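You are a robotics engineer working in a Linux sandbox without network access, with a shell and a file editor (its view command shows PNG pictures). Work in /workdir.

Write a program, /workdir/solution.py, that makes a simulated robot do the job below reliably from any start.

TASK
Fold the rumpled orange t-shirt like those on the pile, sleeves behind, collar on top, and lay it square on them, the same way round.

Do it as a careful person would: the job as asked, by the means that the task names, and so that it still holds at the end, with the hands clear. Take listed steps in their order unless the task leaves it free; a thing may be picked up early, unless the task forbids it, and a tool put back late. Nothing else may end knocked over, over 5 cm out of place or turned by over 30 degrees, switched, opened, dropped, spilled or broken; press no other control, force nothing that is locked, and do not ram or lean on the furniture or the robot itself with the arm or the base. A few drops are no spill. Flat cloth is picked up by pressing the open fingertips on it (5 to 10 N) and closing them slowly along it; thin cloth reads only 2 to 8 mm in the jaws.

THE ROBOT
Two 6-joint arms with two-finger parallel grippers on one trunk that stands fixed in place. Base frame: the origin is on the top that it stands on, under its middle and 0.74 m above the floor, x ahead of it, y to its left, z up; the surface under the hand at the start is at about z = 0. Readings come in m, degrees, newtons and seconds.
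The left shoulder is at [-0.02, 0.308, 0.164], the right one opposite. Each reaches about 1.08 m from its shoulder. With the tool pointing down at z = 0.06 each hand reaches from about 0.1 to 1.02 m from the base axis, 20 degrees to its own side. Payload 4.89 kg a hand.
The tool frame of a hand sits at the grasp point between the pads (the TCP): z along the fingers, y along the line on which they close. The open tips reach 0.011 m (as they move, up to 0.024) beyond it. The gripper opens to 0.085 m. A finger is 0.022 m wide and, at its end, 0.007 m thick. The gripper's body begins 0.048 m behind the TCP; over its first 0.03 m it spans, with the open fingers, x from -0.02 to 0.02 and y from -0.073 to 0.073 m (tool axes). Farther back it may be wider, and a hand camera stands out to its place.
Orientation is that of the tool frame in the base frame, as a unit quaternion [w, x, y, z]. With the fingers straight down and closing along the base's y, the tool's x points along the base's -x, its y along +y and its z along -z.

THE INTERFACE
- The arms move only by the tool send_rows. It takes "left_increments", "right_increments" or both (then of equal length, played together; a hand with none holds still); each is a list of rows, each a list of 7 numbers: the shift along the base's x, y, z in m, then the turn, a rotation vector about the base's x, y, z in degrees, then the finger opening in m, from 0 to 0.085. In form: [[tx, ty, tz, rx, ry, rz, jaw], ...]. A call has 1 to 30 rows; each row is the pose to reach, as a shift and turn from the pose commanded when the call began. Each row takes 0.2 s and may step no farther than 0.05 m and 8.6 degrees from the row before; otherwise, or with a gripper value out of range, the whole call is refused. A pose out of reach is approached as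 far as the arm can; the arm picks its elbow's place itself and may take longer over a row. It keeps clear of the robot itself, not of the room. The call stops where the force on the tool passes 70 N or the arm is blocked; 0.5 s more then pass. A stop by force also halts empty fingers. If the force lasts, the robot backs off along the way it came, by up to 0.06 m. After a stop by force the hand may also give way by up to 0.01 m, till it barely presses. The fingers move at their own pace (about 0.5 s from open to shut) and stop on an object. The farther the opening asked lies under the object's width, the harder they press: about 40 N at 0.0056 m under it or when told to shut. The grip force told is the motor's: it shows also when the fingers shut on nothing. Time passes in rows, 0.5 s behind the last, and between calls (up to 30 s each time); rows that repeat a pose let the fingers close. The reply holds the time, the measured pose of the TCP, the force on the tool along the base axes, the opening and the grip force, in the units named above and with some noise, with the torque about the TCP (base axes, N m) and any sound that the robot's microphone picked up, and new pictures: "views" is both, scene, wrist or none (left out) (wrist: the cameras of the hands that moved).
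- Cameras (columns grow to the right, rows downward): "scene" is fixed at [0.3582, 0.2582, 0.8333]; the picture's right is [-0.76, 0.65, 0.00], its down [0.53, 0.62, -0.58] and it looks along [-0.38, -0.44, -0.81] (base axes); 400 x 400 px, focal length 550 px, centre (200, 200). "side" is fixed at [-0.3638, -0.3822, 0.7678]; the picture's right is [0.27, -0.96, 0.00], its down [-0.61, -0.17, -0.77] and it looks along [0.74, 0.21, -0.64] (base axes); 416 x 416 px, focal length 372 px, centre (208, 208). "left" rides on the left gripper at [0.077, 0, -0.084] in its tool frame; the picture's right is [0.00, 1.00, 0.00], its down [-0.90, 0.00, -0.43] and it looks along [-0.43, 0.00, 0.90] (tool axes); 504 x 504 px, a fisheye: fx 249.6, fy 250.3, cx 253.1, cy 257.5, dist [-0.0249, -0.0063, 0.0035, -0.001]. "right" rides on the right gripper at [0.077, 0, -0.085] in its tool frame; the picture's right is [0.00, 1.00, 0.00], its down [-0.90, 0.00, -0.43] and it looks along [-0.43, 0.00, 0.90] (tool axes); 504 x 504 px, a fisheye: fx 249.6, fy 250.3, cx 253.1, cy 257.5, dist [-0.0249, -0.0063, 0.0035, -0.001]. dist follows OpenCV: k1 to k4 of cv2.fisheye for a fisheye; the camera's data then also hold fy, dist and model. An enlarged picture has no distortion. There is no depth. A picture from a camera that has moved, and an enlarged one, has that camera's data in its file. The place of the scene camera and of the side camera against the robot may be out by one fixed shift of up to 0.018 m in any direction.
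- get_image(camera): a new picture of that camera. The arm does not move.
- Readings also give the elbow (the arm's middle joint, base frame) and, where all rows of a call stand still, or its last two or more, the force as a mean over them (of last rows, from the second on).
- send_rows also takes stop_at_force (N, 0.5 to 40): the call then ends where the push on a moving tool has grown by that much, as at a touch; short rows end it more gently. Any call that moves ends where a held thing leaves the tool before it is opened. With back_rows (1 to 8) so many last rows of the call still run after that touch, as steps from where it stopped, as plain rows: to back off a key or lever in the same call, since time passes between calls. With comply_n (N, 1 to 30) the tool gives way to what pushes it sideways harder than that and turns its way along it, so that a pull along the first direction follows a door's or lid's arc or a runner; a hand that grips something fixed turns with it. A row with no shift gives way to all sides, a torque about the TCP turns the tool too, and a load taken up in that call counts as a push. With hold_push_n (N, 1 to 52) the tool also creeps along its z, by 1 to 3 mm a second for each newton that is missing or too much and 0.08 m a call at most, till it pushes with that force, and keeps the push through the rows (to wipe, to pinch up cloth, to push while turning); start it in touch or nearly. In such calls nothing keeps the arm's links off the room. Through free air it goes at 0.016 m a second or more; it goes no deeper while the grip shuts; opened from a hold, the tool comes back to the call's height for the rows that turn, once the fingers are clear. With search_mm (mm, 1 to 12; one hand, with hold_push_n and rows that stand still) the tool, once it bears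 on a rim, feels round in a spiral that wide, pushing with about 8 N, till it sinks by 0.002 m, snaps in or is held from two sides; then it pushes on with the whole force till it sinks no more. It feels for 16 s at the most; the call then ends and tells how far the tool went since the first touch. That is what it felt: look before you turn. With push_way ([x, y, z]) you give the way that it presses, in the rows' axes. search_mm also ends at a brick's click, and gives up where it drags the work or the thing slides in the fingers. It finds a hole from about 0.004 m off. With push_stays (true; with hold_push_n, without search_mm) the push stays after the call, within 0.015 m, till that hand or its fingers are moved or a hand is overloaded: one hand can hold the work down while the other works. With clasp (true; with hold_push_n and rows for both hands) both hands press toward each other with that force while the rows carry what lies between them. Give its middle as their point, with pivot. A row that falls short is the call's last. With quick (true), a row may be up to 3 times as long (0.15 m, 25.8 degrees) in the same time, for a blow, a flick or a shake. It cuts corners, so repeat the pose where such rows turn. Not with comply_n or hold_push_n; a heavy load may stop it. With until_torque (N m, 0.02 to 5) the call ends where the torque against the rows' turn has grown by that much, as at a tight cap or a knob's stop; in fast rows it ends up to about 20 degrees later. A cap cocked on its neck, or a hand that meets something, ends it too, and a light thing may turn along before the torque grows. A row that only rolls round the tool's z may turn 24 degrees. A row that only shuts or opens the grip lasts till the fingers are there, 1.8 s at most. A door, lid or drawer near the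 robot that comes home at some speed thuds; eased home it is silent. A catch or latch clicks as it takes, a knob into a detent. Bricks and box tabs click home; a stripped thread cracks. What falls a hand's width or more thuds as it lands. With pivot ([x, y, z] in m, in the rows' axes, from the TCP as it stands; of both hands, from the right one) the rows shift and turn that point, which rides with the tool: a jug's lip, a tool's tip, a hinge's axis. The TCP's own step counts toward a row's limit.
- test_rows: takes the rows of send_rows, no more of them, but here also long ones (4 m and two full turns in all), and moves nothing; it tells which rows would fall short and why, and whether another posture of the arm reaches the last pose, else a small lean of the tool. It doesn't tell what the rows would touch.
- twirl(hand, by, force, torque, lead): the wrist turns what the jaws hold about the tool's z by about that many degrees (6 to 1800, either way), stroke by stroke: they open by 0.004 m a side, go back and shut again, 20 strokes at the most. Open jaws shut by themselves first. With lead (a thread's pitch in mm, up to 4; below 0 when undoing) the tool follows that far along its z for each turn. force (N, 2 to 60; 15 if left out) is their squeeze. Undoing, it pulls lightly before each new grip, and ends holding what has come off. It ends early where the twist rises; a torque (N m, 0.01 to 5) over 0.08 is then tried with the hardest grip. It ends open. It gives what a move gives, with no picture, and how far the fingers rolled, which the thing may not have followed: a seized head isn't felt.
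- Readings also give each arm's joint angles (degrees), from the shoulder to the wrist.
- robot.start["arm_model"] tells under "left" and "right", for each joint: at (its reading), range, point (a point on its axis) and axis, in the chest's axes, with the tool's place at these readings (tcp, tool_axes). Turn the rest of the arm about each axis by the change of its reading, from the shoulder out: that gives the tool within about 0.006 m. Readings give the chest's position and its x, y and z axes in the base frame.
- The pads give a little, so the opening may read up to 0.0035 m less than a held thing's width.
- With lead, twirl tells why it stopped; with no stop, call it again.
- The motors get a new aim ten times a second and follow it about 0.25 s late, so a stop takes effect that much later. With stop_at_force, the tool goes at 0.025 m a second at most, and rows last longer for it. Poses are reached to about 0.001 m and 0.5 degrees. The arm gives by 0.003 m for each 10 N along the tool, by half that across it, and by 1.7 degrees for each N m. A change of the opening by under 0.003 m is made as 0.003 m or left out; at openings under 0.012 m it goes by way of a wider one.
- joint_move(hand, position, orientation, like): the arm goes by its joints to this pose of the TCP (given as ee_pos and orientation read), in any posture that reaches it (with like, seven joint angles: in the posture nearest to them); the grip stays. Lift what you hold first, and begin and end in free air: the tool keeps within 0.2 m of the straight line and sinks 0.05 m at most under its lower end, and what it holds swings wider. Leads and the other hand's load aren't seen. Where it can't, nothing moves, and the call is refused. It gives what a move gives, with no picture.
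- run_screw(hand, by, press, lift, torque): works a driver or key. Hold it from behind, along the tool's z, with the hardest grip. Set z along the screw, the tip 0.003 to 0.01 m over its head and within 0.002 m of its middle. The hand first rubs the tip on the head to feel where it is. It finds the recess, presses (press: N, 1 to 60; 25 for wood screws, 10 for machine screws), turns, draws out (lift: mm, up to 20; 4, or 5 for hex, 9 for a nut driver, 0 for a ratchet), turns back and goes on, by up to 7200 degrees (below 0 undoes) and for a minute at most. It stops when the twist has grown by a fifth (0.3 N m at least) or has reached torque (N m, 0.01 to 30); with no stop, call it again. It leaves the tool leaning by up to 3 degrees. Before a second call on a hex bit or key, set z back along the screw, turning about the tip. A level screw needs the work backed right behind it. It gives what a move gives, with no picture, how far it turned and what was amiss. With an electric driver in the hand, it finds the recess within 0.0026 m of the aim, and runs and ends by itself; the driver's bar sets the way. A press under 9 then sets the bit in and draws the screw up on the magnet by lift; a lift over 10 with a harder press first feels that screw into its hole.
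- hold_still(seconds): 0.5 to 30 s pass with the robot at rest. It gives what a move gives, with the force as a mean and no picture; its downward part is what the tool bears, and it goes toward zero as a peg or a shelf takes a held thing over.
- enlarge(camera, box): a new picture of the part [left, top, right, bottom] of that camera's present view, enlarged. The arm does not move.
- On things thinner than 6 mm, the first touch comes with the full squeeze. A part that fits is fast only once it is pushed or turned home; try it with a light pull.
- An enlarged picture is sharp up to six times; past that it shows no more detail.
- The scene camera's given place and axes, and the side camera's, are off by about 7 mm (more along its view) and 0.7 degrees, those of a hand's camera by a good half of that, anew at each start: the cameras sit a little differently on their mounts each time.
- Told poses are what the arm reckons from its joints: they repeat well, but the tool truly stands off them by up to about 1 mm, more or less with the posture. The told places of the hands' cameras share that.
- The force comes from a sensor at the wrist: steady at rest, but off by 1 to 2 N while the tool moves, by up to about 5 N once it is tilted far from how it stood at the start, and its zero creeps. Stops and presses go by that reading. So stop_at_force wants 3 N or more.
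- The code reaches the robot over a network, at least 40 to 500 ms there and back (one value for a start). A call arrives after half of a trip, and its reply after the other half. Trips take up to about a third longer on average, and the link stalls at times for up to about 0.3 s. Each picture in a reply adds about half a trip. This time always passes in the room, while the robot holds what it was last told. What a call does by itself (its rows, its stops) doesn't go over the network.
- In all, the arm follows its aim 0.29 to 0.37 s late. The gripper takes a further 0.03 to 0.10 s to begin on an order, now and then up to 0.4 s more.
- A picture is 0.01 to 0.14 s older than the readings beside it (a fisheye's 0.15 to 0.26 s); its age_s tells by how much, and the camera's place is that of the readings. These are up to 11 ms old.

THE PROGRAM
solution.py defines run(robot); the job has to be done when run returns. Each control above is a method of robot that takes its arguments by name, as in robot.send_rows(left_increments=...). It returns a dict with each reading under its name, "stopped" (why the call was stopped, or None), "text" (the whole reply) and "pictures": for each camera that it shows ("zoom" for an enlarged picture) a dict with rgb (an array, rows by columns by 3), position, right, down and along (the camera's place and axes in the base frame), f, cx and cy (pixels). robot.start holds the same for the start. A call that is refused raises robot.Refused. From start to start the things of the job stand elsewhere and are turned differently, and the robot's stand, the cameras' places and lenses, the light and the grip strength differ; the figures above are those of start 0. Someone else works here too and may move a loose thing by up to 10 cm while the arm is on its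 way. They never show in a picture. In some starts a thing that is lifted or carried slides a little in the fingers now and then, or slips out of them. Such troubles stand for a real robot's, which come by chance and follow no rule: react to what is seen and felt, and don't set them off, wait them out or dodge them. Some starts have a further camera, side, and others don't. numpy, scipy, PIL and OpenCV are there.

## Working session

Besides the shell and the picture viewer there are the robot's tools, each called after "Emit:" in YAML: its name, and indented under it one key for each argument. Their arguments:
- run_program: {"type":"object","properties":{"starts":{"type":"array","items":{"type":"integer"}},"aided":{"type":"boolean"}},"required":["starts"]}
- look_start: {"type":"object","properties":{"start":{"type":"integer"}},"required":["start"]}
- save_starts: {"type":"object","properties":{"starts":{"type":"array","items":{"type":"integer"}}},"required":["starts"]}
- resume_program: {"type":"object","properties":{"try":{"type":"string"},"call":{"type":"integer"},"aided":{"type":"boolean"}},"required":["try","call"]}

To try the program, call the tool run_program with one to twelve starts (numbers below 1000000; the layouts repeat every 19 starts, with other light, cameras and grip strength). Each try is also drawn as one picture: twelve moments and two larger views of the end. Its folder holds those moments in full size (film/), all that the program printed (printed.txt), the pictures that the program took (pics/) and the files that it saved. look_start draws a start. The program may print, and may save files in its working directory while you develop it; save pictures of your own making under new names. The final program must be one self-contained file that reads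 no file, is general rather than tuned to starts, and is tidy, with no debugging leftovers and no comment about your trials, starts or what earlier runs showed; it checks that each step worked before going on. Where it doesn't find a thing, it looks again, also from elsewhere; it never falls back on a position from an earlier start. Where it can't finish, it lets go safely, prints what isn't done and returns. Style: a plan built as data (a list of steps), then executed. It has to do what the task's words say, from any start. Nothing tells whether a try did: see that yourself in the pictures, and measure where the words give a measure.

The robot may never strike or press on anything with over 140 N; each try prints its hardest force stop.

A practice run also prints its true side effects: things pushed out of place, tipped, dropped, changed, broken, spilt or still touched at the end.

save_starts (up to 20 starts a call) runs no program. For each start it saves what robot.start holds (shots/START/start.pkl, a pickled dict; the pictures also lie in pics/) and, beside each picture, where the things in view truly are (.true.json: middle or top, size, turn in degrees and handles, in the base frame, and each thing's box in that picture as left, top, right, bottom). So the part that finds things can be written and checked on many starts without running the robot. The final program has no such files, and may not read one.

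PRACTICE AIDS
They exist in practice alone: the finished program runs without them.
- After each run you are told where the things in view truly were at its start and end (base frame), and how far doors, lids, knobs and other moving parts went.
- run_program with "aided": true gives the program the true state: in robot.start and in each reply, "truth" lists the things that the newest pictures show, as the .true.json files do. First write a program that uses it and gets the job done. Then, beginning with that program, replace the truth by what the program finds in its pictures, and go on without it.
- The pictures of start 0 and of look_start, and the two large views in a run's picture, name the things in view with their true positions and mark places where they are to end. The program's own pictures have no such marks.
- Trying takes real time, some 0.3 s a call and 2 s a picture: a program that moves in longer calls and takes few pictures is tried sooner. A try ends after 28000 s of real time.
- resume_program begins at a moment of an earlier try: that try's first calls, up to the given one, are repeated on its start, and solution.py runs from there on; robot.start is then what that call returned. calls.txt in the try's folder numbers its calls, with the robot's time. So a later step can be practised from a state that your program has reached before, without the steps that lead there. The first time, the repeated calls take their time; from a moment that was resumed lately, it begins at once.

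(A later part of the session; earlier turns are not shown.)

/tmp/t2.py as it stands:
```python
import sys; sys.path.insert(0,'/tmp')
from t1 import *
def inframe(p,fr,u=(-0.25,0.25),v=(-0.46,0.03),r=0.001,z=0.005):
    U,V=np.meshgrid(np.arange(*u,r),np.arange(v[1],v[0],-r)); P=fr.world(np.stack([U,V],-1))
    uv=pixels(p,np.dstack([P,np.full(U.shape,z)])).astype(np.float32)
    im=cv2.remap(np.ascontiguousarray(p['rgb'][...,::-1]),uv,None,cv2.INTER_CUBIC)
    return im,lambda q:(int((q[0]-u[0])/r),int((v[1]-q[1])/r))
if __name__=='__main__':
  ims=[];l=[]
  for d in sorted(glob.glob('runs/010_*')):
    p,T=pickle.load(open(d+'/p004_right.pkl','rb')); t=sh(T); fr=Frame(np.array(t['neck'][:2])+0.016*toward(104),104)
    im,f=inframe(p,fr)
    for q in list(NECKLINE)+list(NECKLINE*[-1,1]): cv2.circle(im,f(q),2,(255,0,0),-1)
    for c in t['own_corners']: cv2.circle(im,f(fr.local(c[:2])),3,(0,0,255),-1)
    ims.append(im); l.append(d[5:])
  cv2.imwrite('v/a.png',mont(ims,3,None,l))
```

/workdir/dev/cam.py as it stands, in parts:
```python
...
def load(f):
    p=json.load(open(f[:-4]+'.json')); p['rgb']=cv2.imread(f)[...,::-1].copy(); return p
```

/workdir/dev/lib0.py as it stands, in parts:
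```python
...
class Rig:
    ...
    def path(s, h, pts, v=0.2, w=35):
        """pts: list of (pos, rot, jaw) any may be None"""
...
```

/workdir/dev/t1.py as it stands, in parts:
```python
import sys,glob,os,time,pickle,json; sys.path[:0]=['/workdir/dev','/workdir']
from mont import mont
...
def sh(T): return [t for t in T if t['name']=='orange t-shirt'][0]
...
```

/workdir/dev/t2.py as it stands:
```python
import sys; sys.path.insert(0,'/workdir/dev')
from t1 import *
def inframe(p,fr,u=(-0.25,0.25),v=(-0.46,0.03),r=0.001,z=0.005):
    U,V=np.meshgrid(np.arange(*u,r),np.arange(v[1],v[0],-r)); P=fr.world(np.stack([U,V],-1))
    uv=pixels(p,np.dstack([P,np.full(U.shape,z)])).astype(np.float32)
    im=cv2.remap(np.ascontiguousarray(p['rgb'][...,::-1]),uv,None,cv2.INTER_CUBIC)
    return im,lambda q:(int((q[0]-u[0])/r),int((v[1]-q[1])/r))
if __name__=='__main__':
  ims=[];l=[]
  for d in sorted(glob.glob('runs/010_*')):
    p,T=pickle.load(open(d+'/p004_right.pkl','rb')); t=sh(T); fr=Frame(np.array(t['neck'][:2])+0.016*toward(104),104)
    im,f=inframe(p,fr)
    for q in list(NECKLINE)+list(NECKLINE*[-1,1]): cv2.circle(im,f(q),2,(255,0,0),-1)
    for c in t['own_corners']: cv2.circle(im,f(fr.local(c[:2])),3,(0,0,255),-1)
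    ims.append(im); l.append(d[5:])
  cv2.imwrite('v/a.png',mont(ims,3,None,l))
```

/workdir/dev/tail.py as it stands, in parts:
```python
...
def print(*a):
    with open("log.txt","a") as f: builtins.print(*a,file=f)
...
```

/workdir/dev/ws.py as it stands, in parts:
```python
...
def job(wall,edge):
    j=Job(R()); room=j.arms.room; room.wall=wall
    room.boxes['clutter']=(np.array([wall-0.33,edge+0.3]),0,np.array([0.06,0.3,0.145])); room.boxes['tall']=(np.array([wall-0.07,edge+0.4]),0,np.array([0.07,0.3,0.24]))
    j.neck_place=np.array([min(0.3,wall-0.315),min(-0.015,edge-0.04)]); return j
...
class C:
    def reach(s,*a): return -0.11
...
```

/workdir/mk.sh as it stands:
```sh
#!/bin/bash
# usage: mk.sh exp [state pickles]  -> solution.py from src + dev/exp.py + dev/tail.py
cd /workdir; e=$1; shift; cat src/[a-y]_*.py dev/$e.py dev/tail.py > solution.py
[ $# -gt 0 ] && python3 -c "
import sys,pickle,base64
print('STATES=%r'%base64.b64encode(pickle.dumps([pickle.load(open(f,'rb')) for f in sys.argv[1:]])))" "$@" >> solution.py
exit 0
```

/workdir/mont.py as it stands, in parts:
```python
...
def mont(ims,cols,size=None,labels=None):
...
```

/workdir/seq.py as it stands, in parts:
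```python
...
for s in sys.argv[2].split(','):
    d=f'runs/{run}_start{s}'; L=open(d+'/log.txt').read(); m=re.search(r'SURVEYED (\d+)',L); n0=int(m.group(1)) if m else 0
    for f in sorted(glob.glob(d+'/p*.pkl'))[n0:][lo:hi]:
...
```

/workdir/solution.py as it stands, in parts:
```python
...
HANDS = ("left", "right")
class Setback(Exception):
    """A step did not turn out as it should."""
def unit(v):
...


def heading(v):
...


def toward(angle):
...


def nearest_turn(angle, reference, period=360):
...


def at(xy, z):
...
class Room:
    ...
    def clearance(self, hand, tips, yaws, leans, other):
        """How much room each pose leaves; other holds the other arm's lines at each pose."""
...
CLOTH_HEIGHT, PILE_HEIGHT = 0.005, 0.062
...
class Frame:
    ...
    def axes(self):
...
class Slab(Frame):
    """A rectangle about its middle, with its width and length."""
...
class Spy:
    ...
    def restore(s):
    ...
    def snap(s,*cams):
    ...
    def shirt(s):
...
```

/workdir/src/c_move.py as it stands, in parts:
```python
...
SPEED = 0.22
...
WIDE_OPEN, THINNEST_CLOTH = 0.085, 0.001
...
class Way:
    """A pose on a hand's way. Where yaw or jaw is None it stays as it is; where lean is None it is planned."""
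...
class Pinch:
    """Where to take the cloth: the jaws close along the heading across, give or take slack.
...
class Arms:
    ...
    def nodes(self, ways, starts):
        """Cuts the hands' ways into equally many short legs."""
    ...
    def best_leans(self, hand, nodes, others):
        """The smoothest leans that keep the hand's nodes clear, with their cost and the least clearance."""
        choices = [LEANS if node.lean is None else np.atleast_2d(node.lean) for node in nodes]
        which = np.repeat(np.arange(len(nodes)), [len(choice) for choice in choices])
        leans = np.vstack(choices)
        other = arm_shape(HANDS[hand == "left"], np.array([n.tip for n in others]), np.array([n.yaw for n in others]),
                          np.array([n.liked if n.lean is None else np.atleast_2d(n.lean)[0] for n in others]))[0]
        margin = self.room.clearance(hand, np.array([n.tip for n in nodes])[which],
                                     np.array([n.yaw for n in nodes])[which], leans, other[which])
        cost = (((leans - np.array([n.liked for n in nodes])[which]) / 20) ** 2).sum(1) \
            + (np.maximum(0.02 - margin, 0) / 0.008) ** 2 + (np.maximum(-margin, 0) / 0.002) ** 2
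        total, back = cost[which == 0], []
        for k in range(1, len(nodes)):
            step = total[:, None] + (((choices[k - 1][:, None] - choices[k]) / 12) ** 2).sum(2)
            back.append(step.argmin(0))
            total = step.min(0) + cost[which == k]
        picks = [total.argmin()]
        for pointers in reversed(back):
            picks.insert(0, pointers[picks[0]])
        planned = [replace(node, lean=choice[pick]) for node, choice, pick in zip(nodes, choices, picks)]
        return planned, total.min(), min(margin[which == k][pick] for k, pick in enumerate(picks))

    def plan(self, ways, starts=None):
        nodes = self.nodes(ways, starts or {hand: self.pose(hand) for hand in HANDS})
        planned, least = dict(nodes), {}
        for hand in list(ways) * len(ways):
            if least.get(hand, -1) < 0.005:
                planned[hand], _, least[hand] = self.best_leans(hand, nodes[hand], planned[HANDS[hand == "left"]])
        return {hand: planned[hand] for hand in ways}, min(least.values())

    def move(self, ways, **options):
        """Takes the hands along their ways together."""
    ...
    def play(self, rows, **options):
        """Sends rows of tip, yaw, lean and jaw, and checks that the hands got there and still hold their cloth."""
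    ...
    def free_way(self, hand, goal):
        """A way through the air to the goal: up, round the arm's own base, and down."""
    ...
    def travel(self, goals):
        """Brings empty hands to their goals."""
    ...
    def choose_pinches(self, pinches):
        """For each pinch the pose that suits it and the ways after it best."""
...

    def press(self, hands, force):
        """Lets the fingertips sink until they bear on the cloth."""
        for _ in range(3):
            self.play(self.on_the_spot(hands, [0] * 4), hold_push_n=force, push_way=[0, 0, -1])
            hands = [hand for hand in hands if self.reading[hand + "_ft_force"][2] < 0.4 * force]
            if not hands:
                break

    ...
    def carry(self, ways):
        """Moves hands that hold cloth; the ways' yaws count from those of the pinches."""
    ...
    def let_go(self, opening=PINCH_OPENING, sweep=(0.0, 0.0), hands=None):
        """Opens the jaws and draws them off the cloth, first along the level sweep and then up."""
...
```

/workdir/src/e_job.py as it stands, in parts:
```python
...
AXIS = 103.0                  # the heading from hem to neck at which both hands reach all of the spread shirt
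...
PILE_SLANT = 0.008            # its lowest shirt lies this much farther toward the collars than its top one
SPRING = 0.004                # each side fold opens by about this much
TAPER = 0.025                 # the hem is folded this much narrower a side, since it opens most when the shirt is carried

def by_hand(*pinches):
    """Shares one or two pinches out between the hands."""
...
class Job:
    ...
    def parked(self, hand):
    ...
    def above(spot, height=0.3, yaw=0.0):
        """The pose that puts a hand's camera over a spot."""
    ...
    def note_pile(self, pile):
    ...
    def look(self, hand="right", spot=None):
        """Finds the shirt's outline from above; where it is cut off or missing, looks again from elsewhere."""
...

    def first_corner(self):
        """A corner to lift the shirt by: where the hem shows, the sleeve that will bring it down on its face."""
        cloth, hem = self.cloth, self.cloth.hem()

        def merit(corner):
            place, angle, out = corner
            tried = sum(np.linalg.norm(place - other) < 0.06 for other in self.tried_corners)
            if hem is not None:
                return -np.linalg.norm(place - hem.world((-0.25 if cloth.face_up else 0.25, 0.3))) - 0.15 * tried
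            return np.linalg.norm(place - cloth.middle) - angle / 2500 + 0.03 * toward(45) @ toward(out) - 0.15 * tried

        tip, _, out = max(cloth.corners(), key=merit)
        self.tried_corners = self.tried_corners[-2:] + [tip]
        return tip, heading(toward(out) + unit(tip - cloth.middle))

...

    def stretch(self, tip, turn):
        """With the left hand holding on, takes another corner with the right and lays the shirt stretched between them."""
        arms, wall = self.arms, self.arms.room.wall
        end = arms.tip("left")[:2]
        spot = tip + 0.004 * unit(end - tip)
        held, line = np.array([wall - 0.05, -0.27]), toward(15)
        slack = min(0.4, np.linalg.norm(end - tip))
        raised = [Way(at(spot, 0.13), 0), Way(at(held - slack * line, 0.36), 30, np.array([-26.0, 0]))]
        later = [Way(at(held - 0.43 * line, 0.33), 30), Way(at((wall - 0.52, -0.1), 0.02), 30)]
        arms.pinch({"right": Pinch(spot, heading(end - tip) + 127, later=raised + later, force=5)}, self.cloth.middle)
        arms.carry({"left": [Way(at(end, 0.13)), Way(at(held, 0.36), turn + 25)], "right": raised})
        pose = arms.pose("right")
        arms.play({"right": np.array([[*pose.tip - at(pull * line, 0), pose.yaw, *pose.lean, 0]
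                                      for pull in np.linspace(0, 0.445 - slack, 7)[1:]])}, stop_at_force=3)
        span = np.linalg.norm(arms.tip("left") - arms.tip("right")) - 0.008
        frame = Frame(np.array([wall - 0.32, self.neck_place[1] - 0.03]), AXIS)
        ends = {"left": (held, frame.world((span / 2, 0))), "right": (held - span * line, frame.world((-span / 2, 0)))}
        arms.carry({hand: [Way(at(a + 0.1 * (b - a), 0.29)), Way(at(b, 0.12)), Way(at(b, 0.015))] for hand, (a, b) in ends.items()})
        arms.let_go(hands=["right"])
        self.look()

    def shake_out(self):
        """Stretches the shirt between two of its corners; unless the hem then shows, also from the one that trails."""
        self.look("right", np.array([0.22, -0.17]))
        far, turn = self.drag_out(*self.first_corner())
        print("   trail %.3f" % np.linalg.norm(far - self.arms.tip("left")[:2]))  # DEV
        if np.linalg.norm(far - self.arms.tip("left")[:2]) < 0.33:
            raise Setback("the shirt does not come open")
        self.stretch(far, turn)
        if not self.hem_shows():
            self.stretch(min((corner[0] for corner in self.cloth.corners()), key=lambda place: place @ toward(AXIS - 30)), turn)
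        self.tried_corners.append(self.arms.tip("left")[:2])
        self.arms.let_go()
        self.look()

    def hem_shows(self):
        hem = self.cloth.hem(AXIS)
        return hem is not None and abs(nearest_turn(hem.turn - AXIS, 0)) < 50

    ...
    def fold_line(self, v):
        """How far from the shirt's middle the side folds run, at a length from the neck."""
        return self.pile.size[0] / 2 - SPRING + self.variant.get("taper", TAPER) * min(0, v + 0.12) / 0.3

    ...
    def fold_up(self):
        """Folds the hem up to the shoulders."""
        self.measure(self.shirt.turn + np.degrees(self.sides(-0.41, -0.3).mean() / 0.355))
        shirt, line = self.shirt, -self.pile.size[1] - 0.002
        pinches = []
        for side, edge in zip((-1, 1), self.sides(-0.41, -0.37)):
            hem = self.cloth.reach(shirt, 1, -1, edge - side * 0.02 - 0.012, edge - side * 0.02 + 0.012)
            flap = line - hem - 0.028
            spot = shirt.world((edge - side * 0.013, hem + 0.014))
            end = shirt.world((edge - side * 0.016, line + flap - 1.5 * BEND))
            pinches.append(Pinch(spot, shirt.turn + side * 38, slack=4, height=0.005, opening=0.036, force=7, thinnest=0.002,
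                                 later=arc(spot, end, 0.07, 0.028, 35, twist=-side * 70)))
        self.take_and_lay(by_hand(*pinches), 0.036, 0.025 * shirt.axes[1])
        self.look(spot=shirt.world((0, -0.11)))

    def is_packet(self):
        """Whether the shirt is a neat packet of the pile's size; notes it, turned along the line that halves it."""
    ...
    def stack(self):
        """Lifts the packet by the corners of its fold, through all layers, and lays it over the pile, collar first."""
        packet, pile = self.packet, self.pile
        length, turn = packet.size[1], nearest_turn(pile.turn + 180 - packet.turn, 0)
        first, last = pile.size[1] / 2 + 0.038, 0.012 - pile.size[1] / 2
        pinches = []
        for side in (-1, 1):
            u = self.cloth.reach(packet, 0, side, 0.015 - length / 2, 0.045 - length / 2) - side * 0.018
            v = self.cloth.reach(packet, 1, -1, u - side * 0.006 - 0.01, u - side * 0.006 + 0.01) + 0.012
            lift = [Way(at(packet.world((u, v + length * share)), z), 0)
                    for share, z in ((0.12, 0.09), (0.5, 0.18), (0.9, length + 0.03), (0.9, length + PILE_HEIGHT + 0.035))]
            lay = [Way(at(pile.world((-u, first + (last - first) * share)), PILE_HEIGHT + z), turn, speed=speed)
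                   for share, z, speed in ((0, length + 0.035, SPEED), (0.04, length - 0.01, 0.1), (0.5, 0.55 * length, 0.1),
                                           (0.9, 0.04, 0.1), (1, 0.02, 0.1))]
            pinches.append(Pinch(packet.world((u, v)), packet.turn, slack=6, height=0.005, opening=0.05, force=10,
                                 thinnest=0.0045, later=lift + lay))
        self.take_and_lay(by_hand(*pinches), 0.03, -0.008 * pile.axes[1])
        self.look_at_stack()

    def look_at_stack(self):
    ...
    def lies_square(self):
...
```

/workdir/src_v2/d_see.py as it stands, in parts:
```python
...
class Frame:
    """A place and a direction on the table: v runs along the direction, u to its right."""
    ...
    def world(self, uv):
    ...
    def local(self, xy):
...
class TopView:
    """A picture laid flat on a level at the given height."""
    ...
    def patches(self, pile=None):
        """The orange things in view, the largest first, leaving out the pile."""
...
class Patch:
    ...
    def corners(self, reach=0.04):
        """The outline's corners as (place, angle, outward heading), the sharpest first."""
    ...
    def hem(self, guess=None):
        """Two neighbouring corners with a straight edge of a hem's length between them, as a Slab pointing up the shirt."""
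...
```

View /workdir/v/a.png

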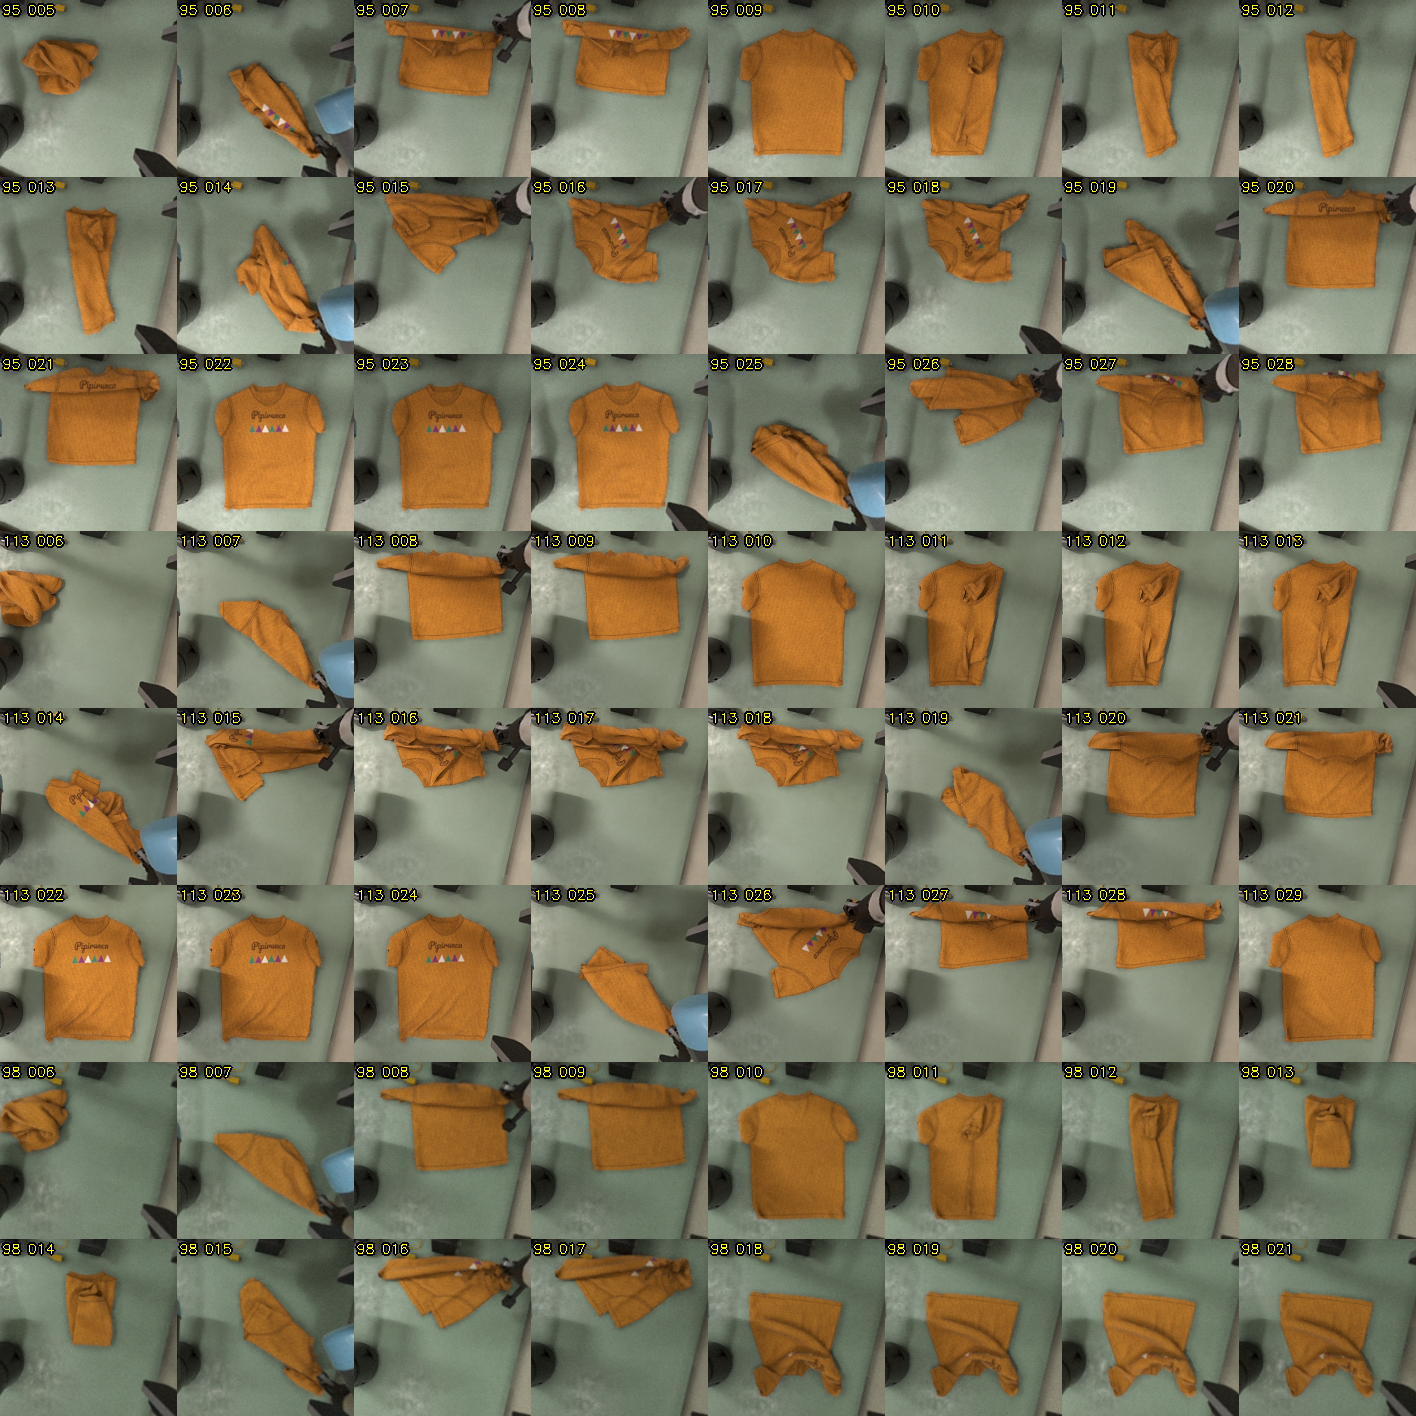

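```bash
cd /workdir; grep -B4 "held thing left the tool;" runs/025_start98/log.txt | sed -E 's/real=[0-9]+ cpu=[0-9.]+ //' | cut -c1-160; for s in 81 89 97 101 104 105; do echo $s $(grep -h "reaches\|packet\|top \|home" runs/025_start$s/log.txt | tail -5 | sed -E 's/   //; s/, /,/g; s/line.*//; s/pile .* print/print/' | uniq| sed '3d'); done; python3 - <<'E'
import sys; sys.path[:0]=['/workdir/dev']
from t1 import *
import re
out=[]
for d in sorted(glob.glob('runs/025_*')):
    L=open(d+'/log.txt').read().split('\n'); last=None
    for l in L:
        m=re.match(r'#\d+ pic (\d+)',l)
        if m: last=int(m.group(1))
        if l.startswith('STEP shake the shirt out True'):
            p,T=pickle.load(open(d+'/p%03d_right.pkl'%last,'rb')); P=TopView(p,0.005).patches(); q=min(P,key=lambda q:np.linalg.norm(q.middle-[0.3,-0.15]))
            h=q.hem(103); C=q.corners(0.03); an=[min(C,key=lambda c:np.linalg.norm(c[0]-h.world((s*h.size[0]/2,0))))[1] for s in(-1,1)]
            out.append(f"{d.split('start')[1]}: {h.turn-103:.0f} {h.size[0]:.3f} {an[0]:.0f} {an[1]:.0f}")
print('; '.join(out))
E
grep -h "real=" runs/025_start81/log.txt | awk '{split($3,a,"="); s+=a[2]} END {print s}'
```

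```text
#59 t=152.0 n=21 L [0.44, -0.423, 0.031] F[-0.9, 0.9, 2.6] w0.0359 g0.3 R [0.351, -0.457, 0.032] F[1.0, 0.4, 0.9] w0.0359 g0.5 
#60 t=153.8 n=4 L [0.44, -0.423, 0.031] F[-1.3, 0.3, 6.2] w0.0364 g0.6 R [0.351, -0.457, 0.028] F[-0.5, 0.6, 6.7] w0.0364 g1.0 
#61 t=155.2 n=1 L [0.44, -0.423, 0.03] F[-1.4, 1.5, 5.5] w0.0023 g25.5 R [0.352, -0.457, 0.029] F[1.7, 0.5, 5.5] w0.0023 g26.2 
   clearance -0.004 ['attempt', 'fold_up', 'take_and_lay', 'carry'] left node 0/8 wall [ 0.44 -0.43  0.01] -125 [-10. -13.]
#62 t=158.8 n=17 L [0.351, -0.114, 0.091] F[-0.9, 0.7, 0.9] w0.0 g19.0 R [0.258, -0.132, 0.09] F[1.1, -0.1, -0.4] w0.0023 g25.9 stopped in row 14 (left hand): t
   ! stopped in row 14 (left hand): the held thing left the tool; the commanded pose is now the measured one
81 reaches [[59,66,71,74,75,76,77,78,76],[68,73,77,78,80,81,82,86,92]] packet [-0.003 -0.094] -5.0 [0.169 0.225] 0.96 top [-0.089 -0.12 ] [0.088 0.119] print [ 0.009 -0.026] home [ 0.001 -0.005] 0
89 reaches [[82,85,89,88,89,88,89,89,88],[83,83,82,83,83,84,85,89,94]] packet [ 0.002 -0.105] -0.9 [0.185 0.22 ] 0.97 top [-0.105 -0.125] [0.095 0.117] print [ 0.003 -0.039] home [ 0.007 -0.005] 4
97 reaches [[75,77,80,81,80,80,81,81,79],[76,77,78,79,79,80,82,85,89]] packet [ 0. -0.099] -3.5 [0.171 0.214] 0.96 top [-0.099 -0.117] [0.105 0.108] print [-0.007 -0.038] home [0.002 0.001] 2
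101 reaches [[54,60,67,72,80,83,89,95,100],[78,79,81,84,88,90,91,95,101]] packet [-0. -0.103] 1.3 [0.202 0.21 ] 0.92 top [-0.112 -0.118] [0.091 0.111] print [-0.019 -0.039] home [-0. -0.006] 0
104 reaches [[41,49,55,60,65,69,74,77,82],[64,69,72,76,78,81,82,85,94]] packet [ 0.003 -0.103] 2.9 [0.176 0.209] 0.92 top [-0.093 -0.122] [0.087 0.099] print [ 0.005 -0.054] home [ 0. -0.003] -1
105 reaches [[52,57,62,66,70,71,72,76,79],[61,61,66,73,78,81,83,88,95]] packet [ 0.005 -0.103] -0.8 [0.177 0.215] 0.91 top [-0.089 -0.121] [0.085 0.109] print [ 0.007 -0.038] home [0.004 0.008] 1
101: -1 0.313 99 119; 104: 1 0.289 131 123; 105: -3 0.305 118 119; 107: -1 0.290 135 116; 112: -3 0.299 124 112; 112: 310 0.261 141 106; 112: -3 0.307 118 113; 113: 5 0.303 119 120; 113: -2 0.291 112 109; 113: 6 0.300 108 110; 81: 2 0.300 123 126; 89: -3 0.306 122 115; 95: -7 0.300 128 120; 95: -1 0.294 124 111; 95: 7 0.269 128 107; 97: -7 0.306 124 113; 98: 5 0.307 120 114; 98: 30 0.287 115 137; 99: -1 0.297 121 134
1945
```

```bash
cd /workdir; python3 - <<'E'
def sub(f,a,b):
    s=open(f).read(); assert s.count(a)>=1,(f,a); open(f,'w').write(s.replace(a,b,1))
f='src/c_move.py'
sub(f,'''        return planned, total.min(), min(margin[which == k][pick] for k, pick in enumerate(picks))
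''','''        return planned, total.min(), np.array([margin[which == k][pick] for k, pick in enumerate(picks)])
''')
sub(f,'''    def plan(self, ways, starts=None):
''','''    def plan(self, ways, starts=None):
        """The hands' ways as nodes with leans, and the least clearance, not counting what is lacking at the start."""
''')
sub(f,'''                planned[hand], _, least[hand] = self.best_leans(hand, nodes[hand], planned[HANDS[hand == "left"]])
''','''                planned[hand], _, margins = self.best_leans(hand, nodes[hand], planned[HANDS[hand == "left"]])
                least[hand] = margins[1:].min() - min(0, margins[0])
''')
sub(f,'''"""The smoothest leans that keep the hand's nodes clear, with their cost and the least clearance."""''','''"""The smoothest leans that keep the hand's nodes clear, with their cost and their clearances."""''')
sub(f,'''    def press(self, hands, force):''','''    def can_pinch(self, hand, pinch):
        pose = self.choose_pinches({hand: pinch})[hand]
        return self.best_leans(hand, [pose], [self.pose(HANDS[hand == "left"])])[2][0] > 0

    def press(self, hands, force):''')
f='src/e_job.py'
sub(f,"SPRING = 0.004 ","SPRING = 0.003 ")
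sub(f,"TAPER = 0.025 ","TAPER = 0.01  ")
sub(f,'self.variant.get("taper", TAPER)','TAPER')
sub(f,"abs(nearest_turn(hem.turn - AXIS, 0)) < 50","abs(nearest_turn(hem.turn - AXIS, 0)) < 18")
sub(f,"end = shirt.world((edge - side * 0.016, line","end = shirt.world((edge - side * 0.02, line")
s=open(f).read(); a=s.index("    def first_corner("); b=s.index("    def stretch(")
s=s[:a]+'''    def best_corners(self):
        """The corners to lift the shirt by, the best first: where the hem shows, the sleeve that brings it down on its face."""
        cloth, hem = self.cloth, self.cloth.hem()

        def merit(corner):
            place, angle, out = corner
            tried = sum(np.linalg.norm(place - other) < 0.06 for other in self.tried_corners[-3:])
            if hem is not None:
                return -np.linalg.norm(place - hem.world((-0.25 if cloth.face_up else 0.25, 0.3))) - 0.15 * tried
            return np.linalg.norm(place - cloth.middle) - angle / 2500 + 0.03 * toward(45) @ toward(out) - 0.15 * tried

        return [(place, heading(toward(out) + unit(place - cloth.middle))) for place, _, out in sorted(cloth.corners(), key=merit)[::-1]]

    def drag_out(self):
        """Lifts the shirt by a corner with the left hand and trails it out; returns the end that hung lowest."""
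        arms = self.arms
        landing, end = np.array([0.17, -0.11]), np.array([arms.room.wall - 0.07, -0.37])
        drag = unit(end - landing)
        arms.travel({"right": self.parked("right")})
        for tip, out in self.best_corners():
            spot, across = tip - 0.033 * toward(out), out + 38
            turn = nearest_turn(heading(drag) + 180 - across, 0)
            pinch = Pinch(spot, across, slack=1, force=5, later=[
                Way(at(spot, 0.18), 0), Way(at(landing - 0.02 * drag, 0.48), turn),
                Way(at(landing + 0.03 * drag, 0.41), turn), Way(at(end, 0.05), turn)])
            if arms.can_pinch("left", pinch):
                break
        else:
            raise Setback("no corner of the shirt is within reach")
        self.tried_corners.append(tip)
        arms.pinch({"left": pinch}, self.cloth.middle)
        arms.carry({"left": pinch.later})
        cloth = self.look("right", np.array([0.2, -0.24]))
        return cloth.outline[np.linalg.norm(cloth.outline - end, axis=1).argmax()], turn

'''+s[b:]
s=s.replace("self.drag_out(*self.first_corner())","self.drag_out()")
s=s.replace("first, last = pile.size[1] / 2 + 0.038, 0.012 - pile.size[1] / 2","first, last = pile.size[1] / 2 + 0.05, 0.021 - pile.size[1] / 2")
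open(f,'w').write(s)
E
cat > dev/e18.py <<'E'

def profile(j):
    a=j.pile.turn-90
    j.arms.travel({"right":Way(at(j.pile.origin+0.2*toward(a),0.16),a,-40*toward(a),WIDE_OPEN)}); j.robot.snap('right')

def stack_r(self,first=0.05,last=0.021,zend=0.02,lean=0,mode=0):
    arms, packet, pile = self.arms, self.packet, self.pile
    length, turn = packet.size[1], nearest_turn(pile.turn + 180 - packet.turn, 0)
    first, last = pile.size[1] / 2 + first, last - pile.size[1] / 2
    pinches = []
    for side in (-1, 1):
        u = self.cloth.reach(packet, 0, side, 0.015 - length / 2, 0.045 - length / 2) - side * 0.018
        v = self.cloth.reach(packet, 1, -1, u - side * 0.006 - 0.01, u - side * 0.006 + 0.01) + 0.012
        lift = [Way(at(packet.world((u, v + length * share)), z), 0)
                for share, z in ((0.12, 0.09), (0.5, 0.18), (0.9, length + 0.03), (0.9, length + PILE_HEIGHT + 0.035))]
        lay = [Way(at(pile.world((-u, first + (last - first) * share)), PILE_HEIGHT + z), turn, speed=speed,liked=tuple(lean*share*pile.axes[1]))
               for share, z, speed in ((0, length + 0.035, SPEED), (0.04, length - 0.01, 0.1), (0.5, 0.55 * length, 0.1),
                                       (0.9, 0.04, 0.1), (1, zend, 0.1))]
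        pinches.append(Pinch(packet.world((u, v)), packet.turn, slack=6, height=0.005, opening=0.05, force=10, thinnest=0.0045, later=lift + lay))
    p=by_hand(*pinches)
    arms.pinch(p,self.cloth.middle)
    arms.carry({h:q.later for h,q in p.items()}); self.robot.snap('left','right')
    P={h:arms.pose(h) for h in HANDS}; print(P)
    if mode==0: arms.let_go(0.03, -0.008 * pile.axes[1])
    else:
        arms.holding={}
        def rows(*R): return {h:np.array([[*q.tip+at(-d*pile.axes[1],z),q.yaw,*q.lean,w] for d,z,w in R]) for h,q in P.items()}
        arms.play(rows((0.004,0.001,0.018),(0.009,0.003,0.028),(0.016,0.005,0.028),(0.024,0.006,0.028),(0.032,0.007,0.028),(0.036,0.025,0.028),(0.036,0.06,0.028)))

def trial(robot,fake=False):
    j=robot.restore()
    j.look(spot=j.packet.origin); j.is_packet()
    try: stack_r(j,**ARGS)
    except Setback as e: print('SETBACK',e)
    j.arms.travel({"left": j.parked("left")}); profile(j)
    j.look_at_stack(); j.lies_square()
ARGS=dict()
E
grep "MARK 7" runs/025_start97/log.txt; ./mk.sh e18 runs/025_start97/state_7.pkl; python3 - <<'E'
import sys; sys.path[:0]=['/workdir/dev']
from ws import *
import solution
j=job(0.65,0.11); j.note_pile(Slab(np.array([0.385,-0.465]),15,np.array([0.175,0.21]))); a=15-90
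w=Way(at(j.pile.origin+0.2*toward(a),0.16),a,-40*toward(a),WIDE_OPEN); st={'left':j.parked('left'),'right':j.above(j.pile.origin,0.28)}; st['right'].lean=np.zeros(2)
print(j.arms.plan({'right':[w]},st)[1])
E
```

```text
MARK 7 call 76
0.10849003625900955
```

Emit:
resume_program:
  try: "025_start97"
  call: 76
  aided: true

```text
start 97: the program ran to its end; ended at 223 s after 16 calls; force stops 0; side effects: shirt pile was pushed out of place; picture: runs/026_start97/film.png
truly, at the start (base frame, m): orange t-shirt middle [0.255, -0.074, 0.026], its own corners (two of the hem, then the upper outer ends) [[0.261, -0.056, 0.001], [0.204, -0.091, 0.001], [0.168, -0.113, 0.005], [0.327, -0.006, 0.001]], the middle of its top edge [0.14, -0.076, 0.001], 24% lying open; yellow plug middle [0.214, 0.072, 0.008], turned -90.0 degrees; yellow plug middle [0.214, 0.18, 0.008], turned -90.0 degrees; yellow lead middle [0.18, 0.126, 0.003]; folded orange t-shirt middle [0.146, -0.652, 0.052], turned -75.0 degrees; folded orange t-shirt middle [0.158, -0.649, 0.031], turned -74.0 degrees; white plug middle [0.217, 0.224, 0.008], turned -90.0 degrees
truly, at the end (base frame, m): orange t-shirt middle [0.377, -0.478, 0.077], its own corners (two of the hem, then the upper outer ends) [[0.432, -0.428, 0.069], [0.479, -0.512, 0.067], [0.44, -0.477, 0.065], [0.398, -0.494, 0.076]], the middle of its top edge [0.484, -0.437, 0.064], 27% lying open; folded orange t-shirt middle [0.382, -0.476, 0.052], turned -72.0 degrees; folded orange t-shirt middle [0.394, -0.472, 0.031], turned -71.0 degrees; folded orange t-shirt middle [0.392, -0.468, 0.01], turned -72.0 degrees; yellow plug middle [0.214, 0.072, 0.008], turned -90.0 degrees; yellow plug middle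 [0.214, 0.18, 0.008], turned -90.0 degrees; white plug middle [0.217, 0.224, 0.008], turned -90.0 degrees; yellow lead middle [0.18, 0.126, 0.003]; white lead middle [0.18, 0.279, 0.003]; wiring chart middle [0.547, 0.43, 0.133], turned -90.0 degrees
```

```bash
cd /workdir; grep "top\|Way\|SETB\|!" runs/026_start97/log.txt | cut -c1-400; python3 rv.py 026 350 4
```

```text
{'left': Way(tip=array([ 0.2809011 , -0.43862616,  0.07821626]), yaw=np.float64(-71.2255768242317), lean=array([-23.66212491,  -8.22007626]), jaw=np.float64(0.0), liked=(0.0, 0.0), speed=0.22), 'right': Way(tip=array([ 0.32303604, -0.5626416 ,  0.07850045]), yaw=np.float64(109.12439707664126), lean=array([ 0.3464218 , -0.10593063]), jaw=np.float64(0.0), liked=(0.0, 0.0), speed=0.22)}
   top [-0.094 -0.108] [0.102 0.116] pile [0.087 0.104] print [-0.004 -0.029]
runs/026_start97 neck [-0.006  0.109] corners [-0.03   0.062  0.064  0.081  0.019  0.055  0.022  0.01 ] top 0.099 0.27
```

View /workdir/v/a.png

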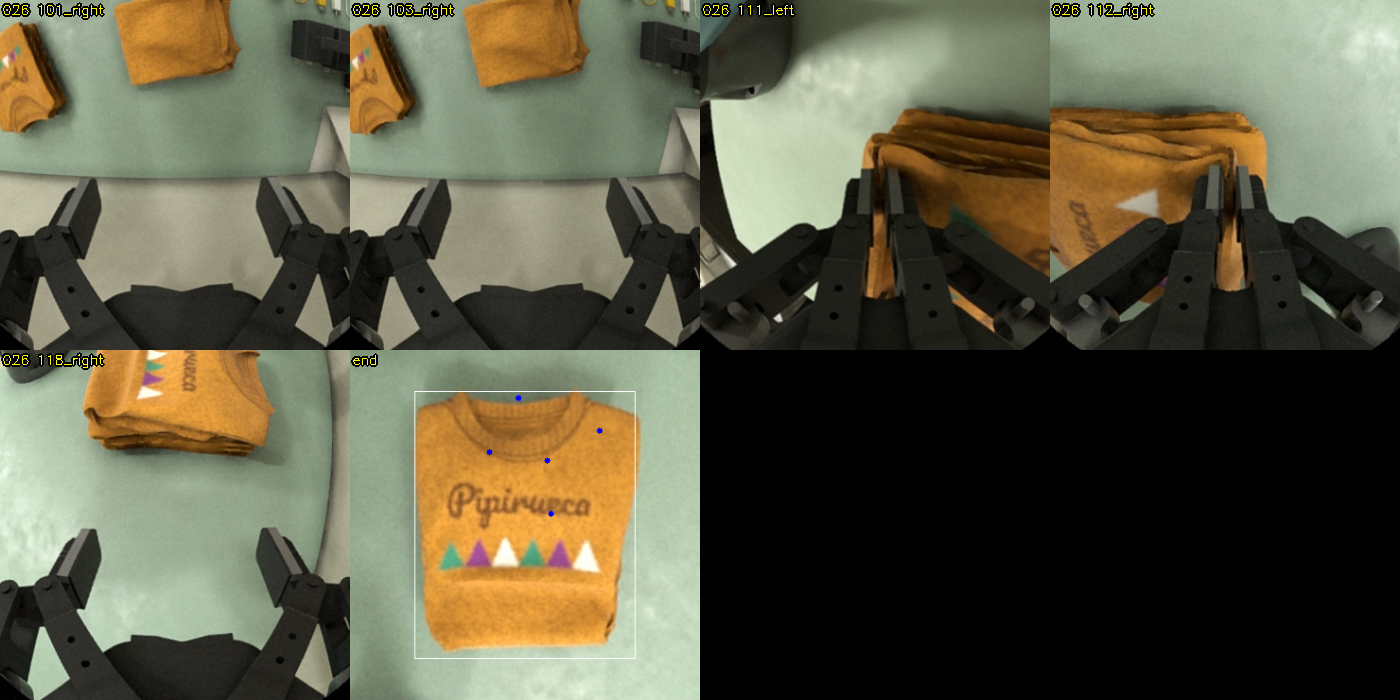

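```bash
cd /workdir; sed -i 's/Way(at(j.pile.origin+0.2\*toward(a),0.16),a,-40\*toward(a),WIDE_OPEN)/Way(at(j.pile.origin+0.14*toward(a),0.15),a,-44*toward(a),WIDE_OPEN)/; s/^ARGS=.*/ARGS=dict(mode=1,last=0.023)/' dev/e18.py; ./mk.sh e18 runs/025_start97/state_7.pkl; cat > rw.py <<'E'
"""rw.py RUN[,RUN]: profile and top view at the end of resume experiments"""
import sys; sys.path.insert(0,'/workdir/dev')
from t2 import *
ims=[];l=[]
for r in sys.argv[1].split(','):
  for d in sorted(glob.glob(f'runs/{r}_*')):
    fs=sorted(glob.glob(d+'/pics/*right.png')); ims.append(cv2.imread(fs[-2])[40:300,122:382]); l.append(d[5:])
    p,T=pickle.load(open(sorted(glob.glob(d+'/p*right.pkl'))[-1],'rb')); P=[t for t in T or [] if 'folded' in t['name']]
    t=max(P,key=lambda t:t['centre'][2]); fr=Frame(np.array(t['centre'][:2]),t['yaw']+90)
    im,f=inframe(p,fr,(-0.14,0.14),(-0.14,0.14),0.0008,0.082)
    cv2.rectangle(im,f((-0.0945,0.1145)),f((0.0945,-0.1145)),(255,255,255),1); t=sh(T)
    print(d,'neck',fr.local(t['neck'][:2]),'top',t['top_z'],'mid z',t['centre'][2],t['lies_open'])
    ims.append(im); l.append('')
cv2.imwrite('v/a.png',mont(ims,min(4,len(ims)),350,l))
E
```

```text
(no output)
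```

Emit:
resume_program:
  try: "025_start97"
  call: 76
  aided: true

```text
start 97: the program ran to its end; ended at 210 s after 11 calls; force stops 0; side effects: shirt pile was pushed out of place; promo tee is still touched; picture: runs/027_start97/film.png
truly, at the start (base frame, m): orange t-shirt middle [0.255, -0.074, 0.026], its own corners (two of the hem, then the upper outer ends) [[0.261, -0.056, 0.001], [0.204, -0.091, 0.001], [0.168, -0.113, 0.005], [0.327, -0.006, 0.001]], the middle of its top edge [0.14, -0.076, 0.001], 24% lying open; yellow plug middle [0.214, 0.072, 0.008], turned -90.0 degrees; yellow plug middle [0.214, 0.18, 0.008], turned -90.0 degrees; yellow lead middle [0.18, 0.126, 0.003]; folded orange t-shirt middle [0.146, -0.652, 0.052], turned -75.0 degrees; folded orange t-shirt middle [0.158, -0.649, 0.031], turned -74.0 degrees; white plug middle [0.217, 0.224, 0.008], turned -90.0 degrees
truly, at the end (base frame, m): orange t-shirt middle [0.378, -0.478, 0.076], its own corners (two of the hem, then the upper outer ends) [[0.438, -0.421, 0.067], [0.479, -0.51, 0.066], [0.448, -0.476, 0.065], [0.407, -0.497, 0.08]], the middle of its top edge [0.485, -0.436, 0.064], 29% lying open; folded orange t-shirt middle [0.383, -0.476, 0.052], turned -72.0 degrees; folded orange t-shirt middle [0.395, -0.472, 0.031], turned -71.0 degrees; folded orange t-shirt middle [0.393, -0.468, 0.01], turned -73.0 degrees
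```

```bash
cd /workdir; grep "top\|SETB\|!" runs/027_start97/log.txt | cut -c1-200; python3 rw.py 027
```

```text
   ! left hand out of reach, approached as far as the arm can: row 5 (row 5: the arm would meet the other arm; short by 0.006 m and 0.0 degrees)
SETBACK an arm did not get through: too little room
   ! left hand out of reach, approached as far as the arm can: row 3 (row 3: the arm would meet the other arm; short by 0.021 m and 5.0 degrees)
    raise Setback("an arm did not get through: " + str(self.reading["stopped"] or "too little room"))Traceback (most recent call last):
  File "/workdir/rw.py", line 9, in <module>
    t=max(P,key=lambda t:t['centre'][2]); fr=Frame(np.array(t['centre'][:2]),t['yaw']+90)
ValueError: max() iterable argument is empty
```

View /workdir/v/a.png

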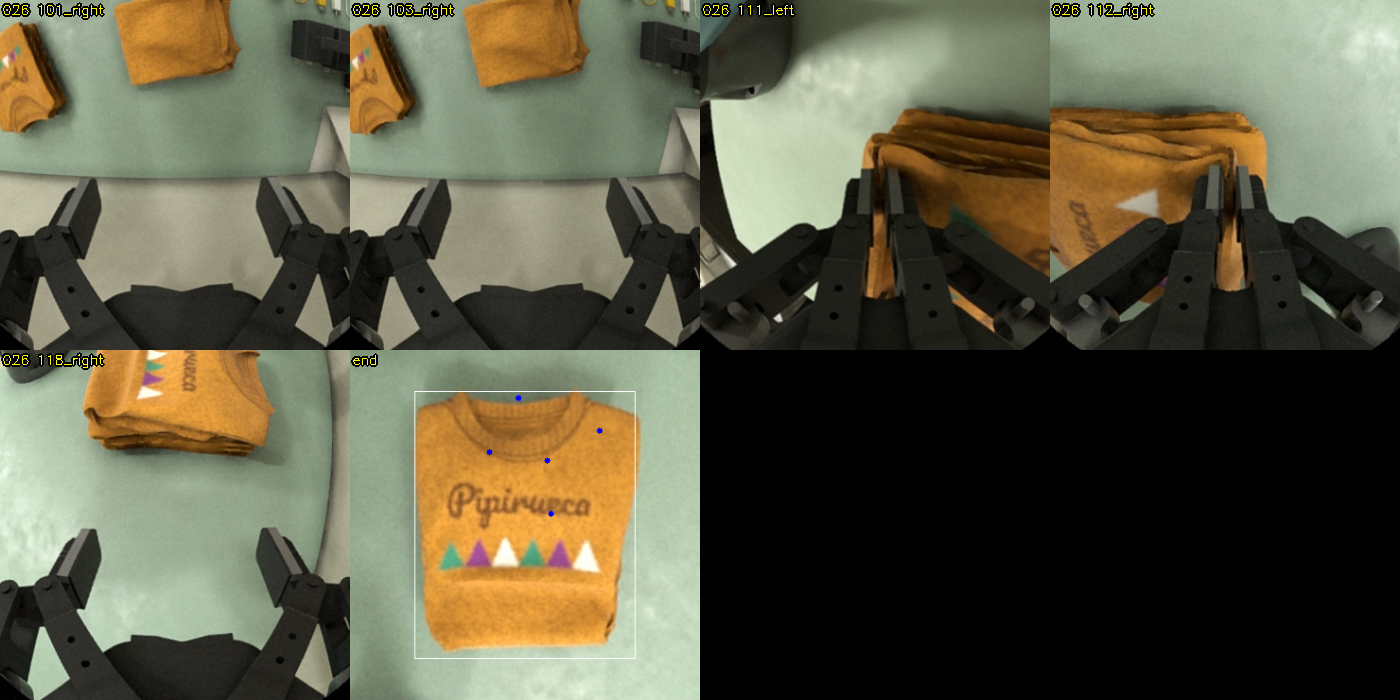

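```bash
cd /workdir; python3 - <<'E'
s=open('dev/e18.py').read()
s=s[:s.index('def trial')]+'''
def stroke(j,u,v0,v1,z,jaw=0.07):
    p=j.pile; A=j.arms; yaw=nearest_turn(p.turn,A.pose('right').yaw,180)
    W=lambda v,h,sp: Way(at(p.world((u,v)),PILE_HEIGHT+h-0.007),yaw,None,jaw,tuple(10*p.axes[1]),sp)
    ways=[W(v0,0.07,SPEED),W(v0,z+0.006,0.1),W((v0+v1)/2,z,0.06),W(v1,z,0.06),W(v1-0.005,0.08,0.15)]
    A.move({'right':A.free_way('right',ways[0])+ways[1:]})

def trial(robot,fake=False):
    j=robot.restore()
    j.look(spot=j.packet.origin); j.is_packet()
    try: stack_r(j,**ARGS)
    except Setback as e: print('SETBACK',e)
    j.arms.travel({"left": j.parked("left")}); profile(j)
    j.look_at_stack(); j.lies_square()
    if STROKES:
        for a in STROKES: stroke(j,*a)
        profile(j); j.look_at_stack(); j.lies_square()
ARGS=dict(zend=0.028)
STROKES=[(0,-0.045,-0.125,0.02)]
'''
s=s.replace("self.robot.snap('left','right')","0")
open('dev/e18.py','w').write(s)
s=open('rw.py').read()
s=s.replace("""    fs=sorted(glob.glob(d+'/pics/*right.png')); ims.append(cv2.imread(fs[-2])[40:300,122:382]); l.append(d[5:])
    p,T=pickle.load(open(sorted(glob.glob(d+'/p*right.pkl'))[-1],'rb'))""","""   fs=sorted(glob.glob(d+'/pics/*right.png')); pk=sorted(glob.glob(d+'/p*right.pkl'))[1:]
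   for k,f in enumerate(pk):
    ims.append(cv2.imread(fs[-2*(len(pk)-k)])[30:290,122:382]); l.append(d[5:])
    p,T=pickle.load(open(f,'rb'))""")
open('rw.py','w').write(s)
E
./mk.sh e18 runs/025_start97/state_7.pkl
```

```text
(no output)
```

Emit:
resume_program:
  try: "025_start97"
  call: 76
  aided: true

```text
start 97: the program ran to its end; ended at 233 s after 19 calls; force stops 0; side effects: shirt pile was pushed out of place; picture: runs/028_start97/film.png
truly, at the start (base frame, m): orange t-shirt middle [0.255, -0.074, 0.026], its own corners (two of the hem, then the upper outer ends) [[0.261, -0.056, 0.001], [0.204, -0.091, 0.001], [0.168, -0.113, 0.005], [0.327, -0.006, 0.001]], the middle of its top edge [0.14, -0.076, 0.001], 24% lying open; yellow plug middle [0.214, 0.072, 0.008], turned -90.0 degrees; yellow plug middle [0.214, 0.18, 0.008], turned -90.0 degrees; yellow lead middle [0.18, 0.126, 0.003]; folded orange t-shirt middle [0.146, -0.652, 0.052], turned -75.0 degrees; folded orange t-shirt middle [0.158, -0.649, 0.031], turned -74.0 degrees; white plug middle [0.217, 0.224, 0.008], turned -90.0 degrees
truly, at the end (base frame, m): orange t-shirt middle [0.358, -0.487, 0.076], its own corners (two of the hem, then the upper outer ends) [[0.434, -0.421, 0.074], [0.476, -0.508, 0.067], [0.422, -0.476, 0.066], [0.377, -0.496, 0.074]], the middle of its top edge [0.456, -0.459, 0.065], 26% lying open; folded orange t-shirt middle [0.385, -0.475, 0.052], turned -72.0 degrees; folded orange t-shirt middle [0.397, -0.472, 0.031], turned -71.0 degrees; folded orange t-shirt middle [0.395, -0.468, 0.01], turned -72.0 degrees; yellow plug middle [0.214, 0.072, 0.008], turned -90.0 degrees; yellow plug middle [0.214,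 0.18, 0.008], turned -90.0 degrees; white plug middle [0.217, 0.224, 0.008], turned -90.0 degrees; yellow lead middle [0.18, 0.126, 0.003]; white lead middle [0.18, 0.279, 0.003]; white plug middle [0.217, 0.332, 0.008], turned -90.0 degrees; wiring chart middle [0.547, 0.43, 0.133], turned -90.0 degrees
```

```bash
cd /workdir; grep "top\|SETB\|!\|clear" runs/028_start97/log.txt | cut -c1-200; python3 rw.py 028
```

```text
   top [-0.1   -0.112] [0.098 0.118] pile [0.087 0.104] print [-0.008 -0.03 ]
   top [-0.09  -0.135] [0.114 0.103] pile [0.087 0.104] print [ 0.002 -0.073]
runs/028_start97 neck [-0.018  0.105] top 0.1 mid z 0.077 0.28
runs/028_start97 neck [0.007 0.072] top 0.101 mid z 0.076 0.26
```

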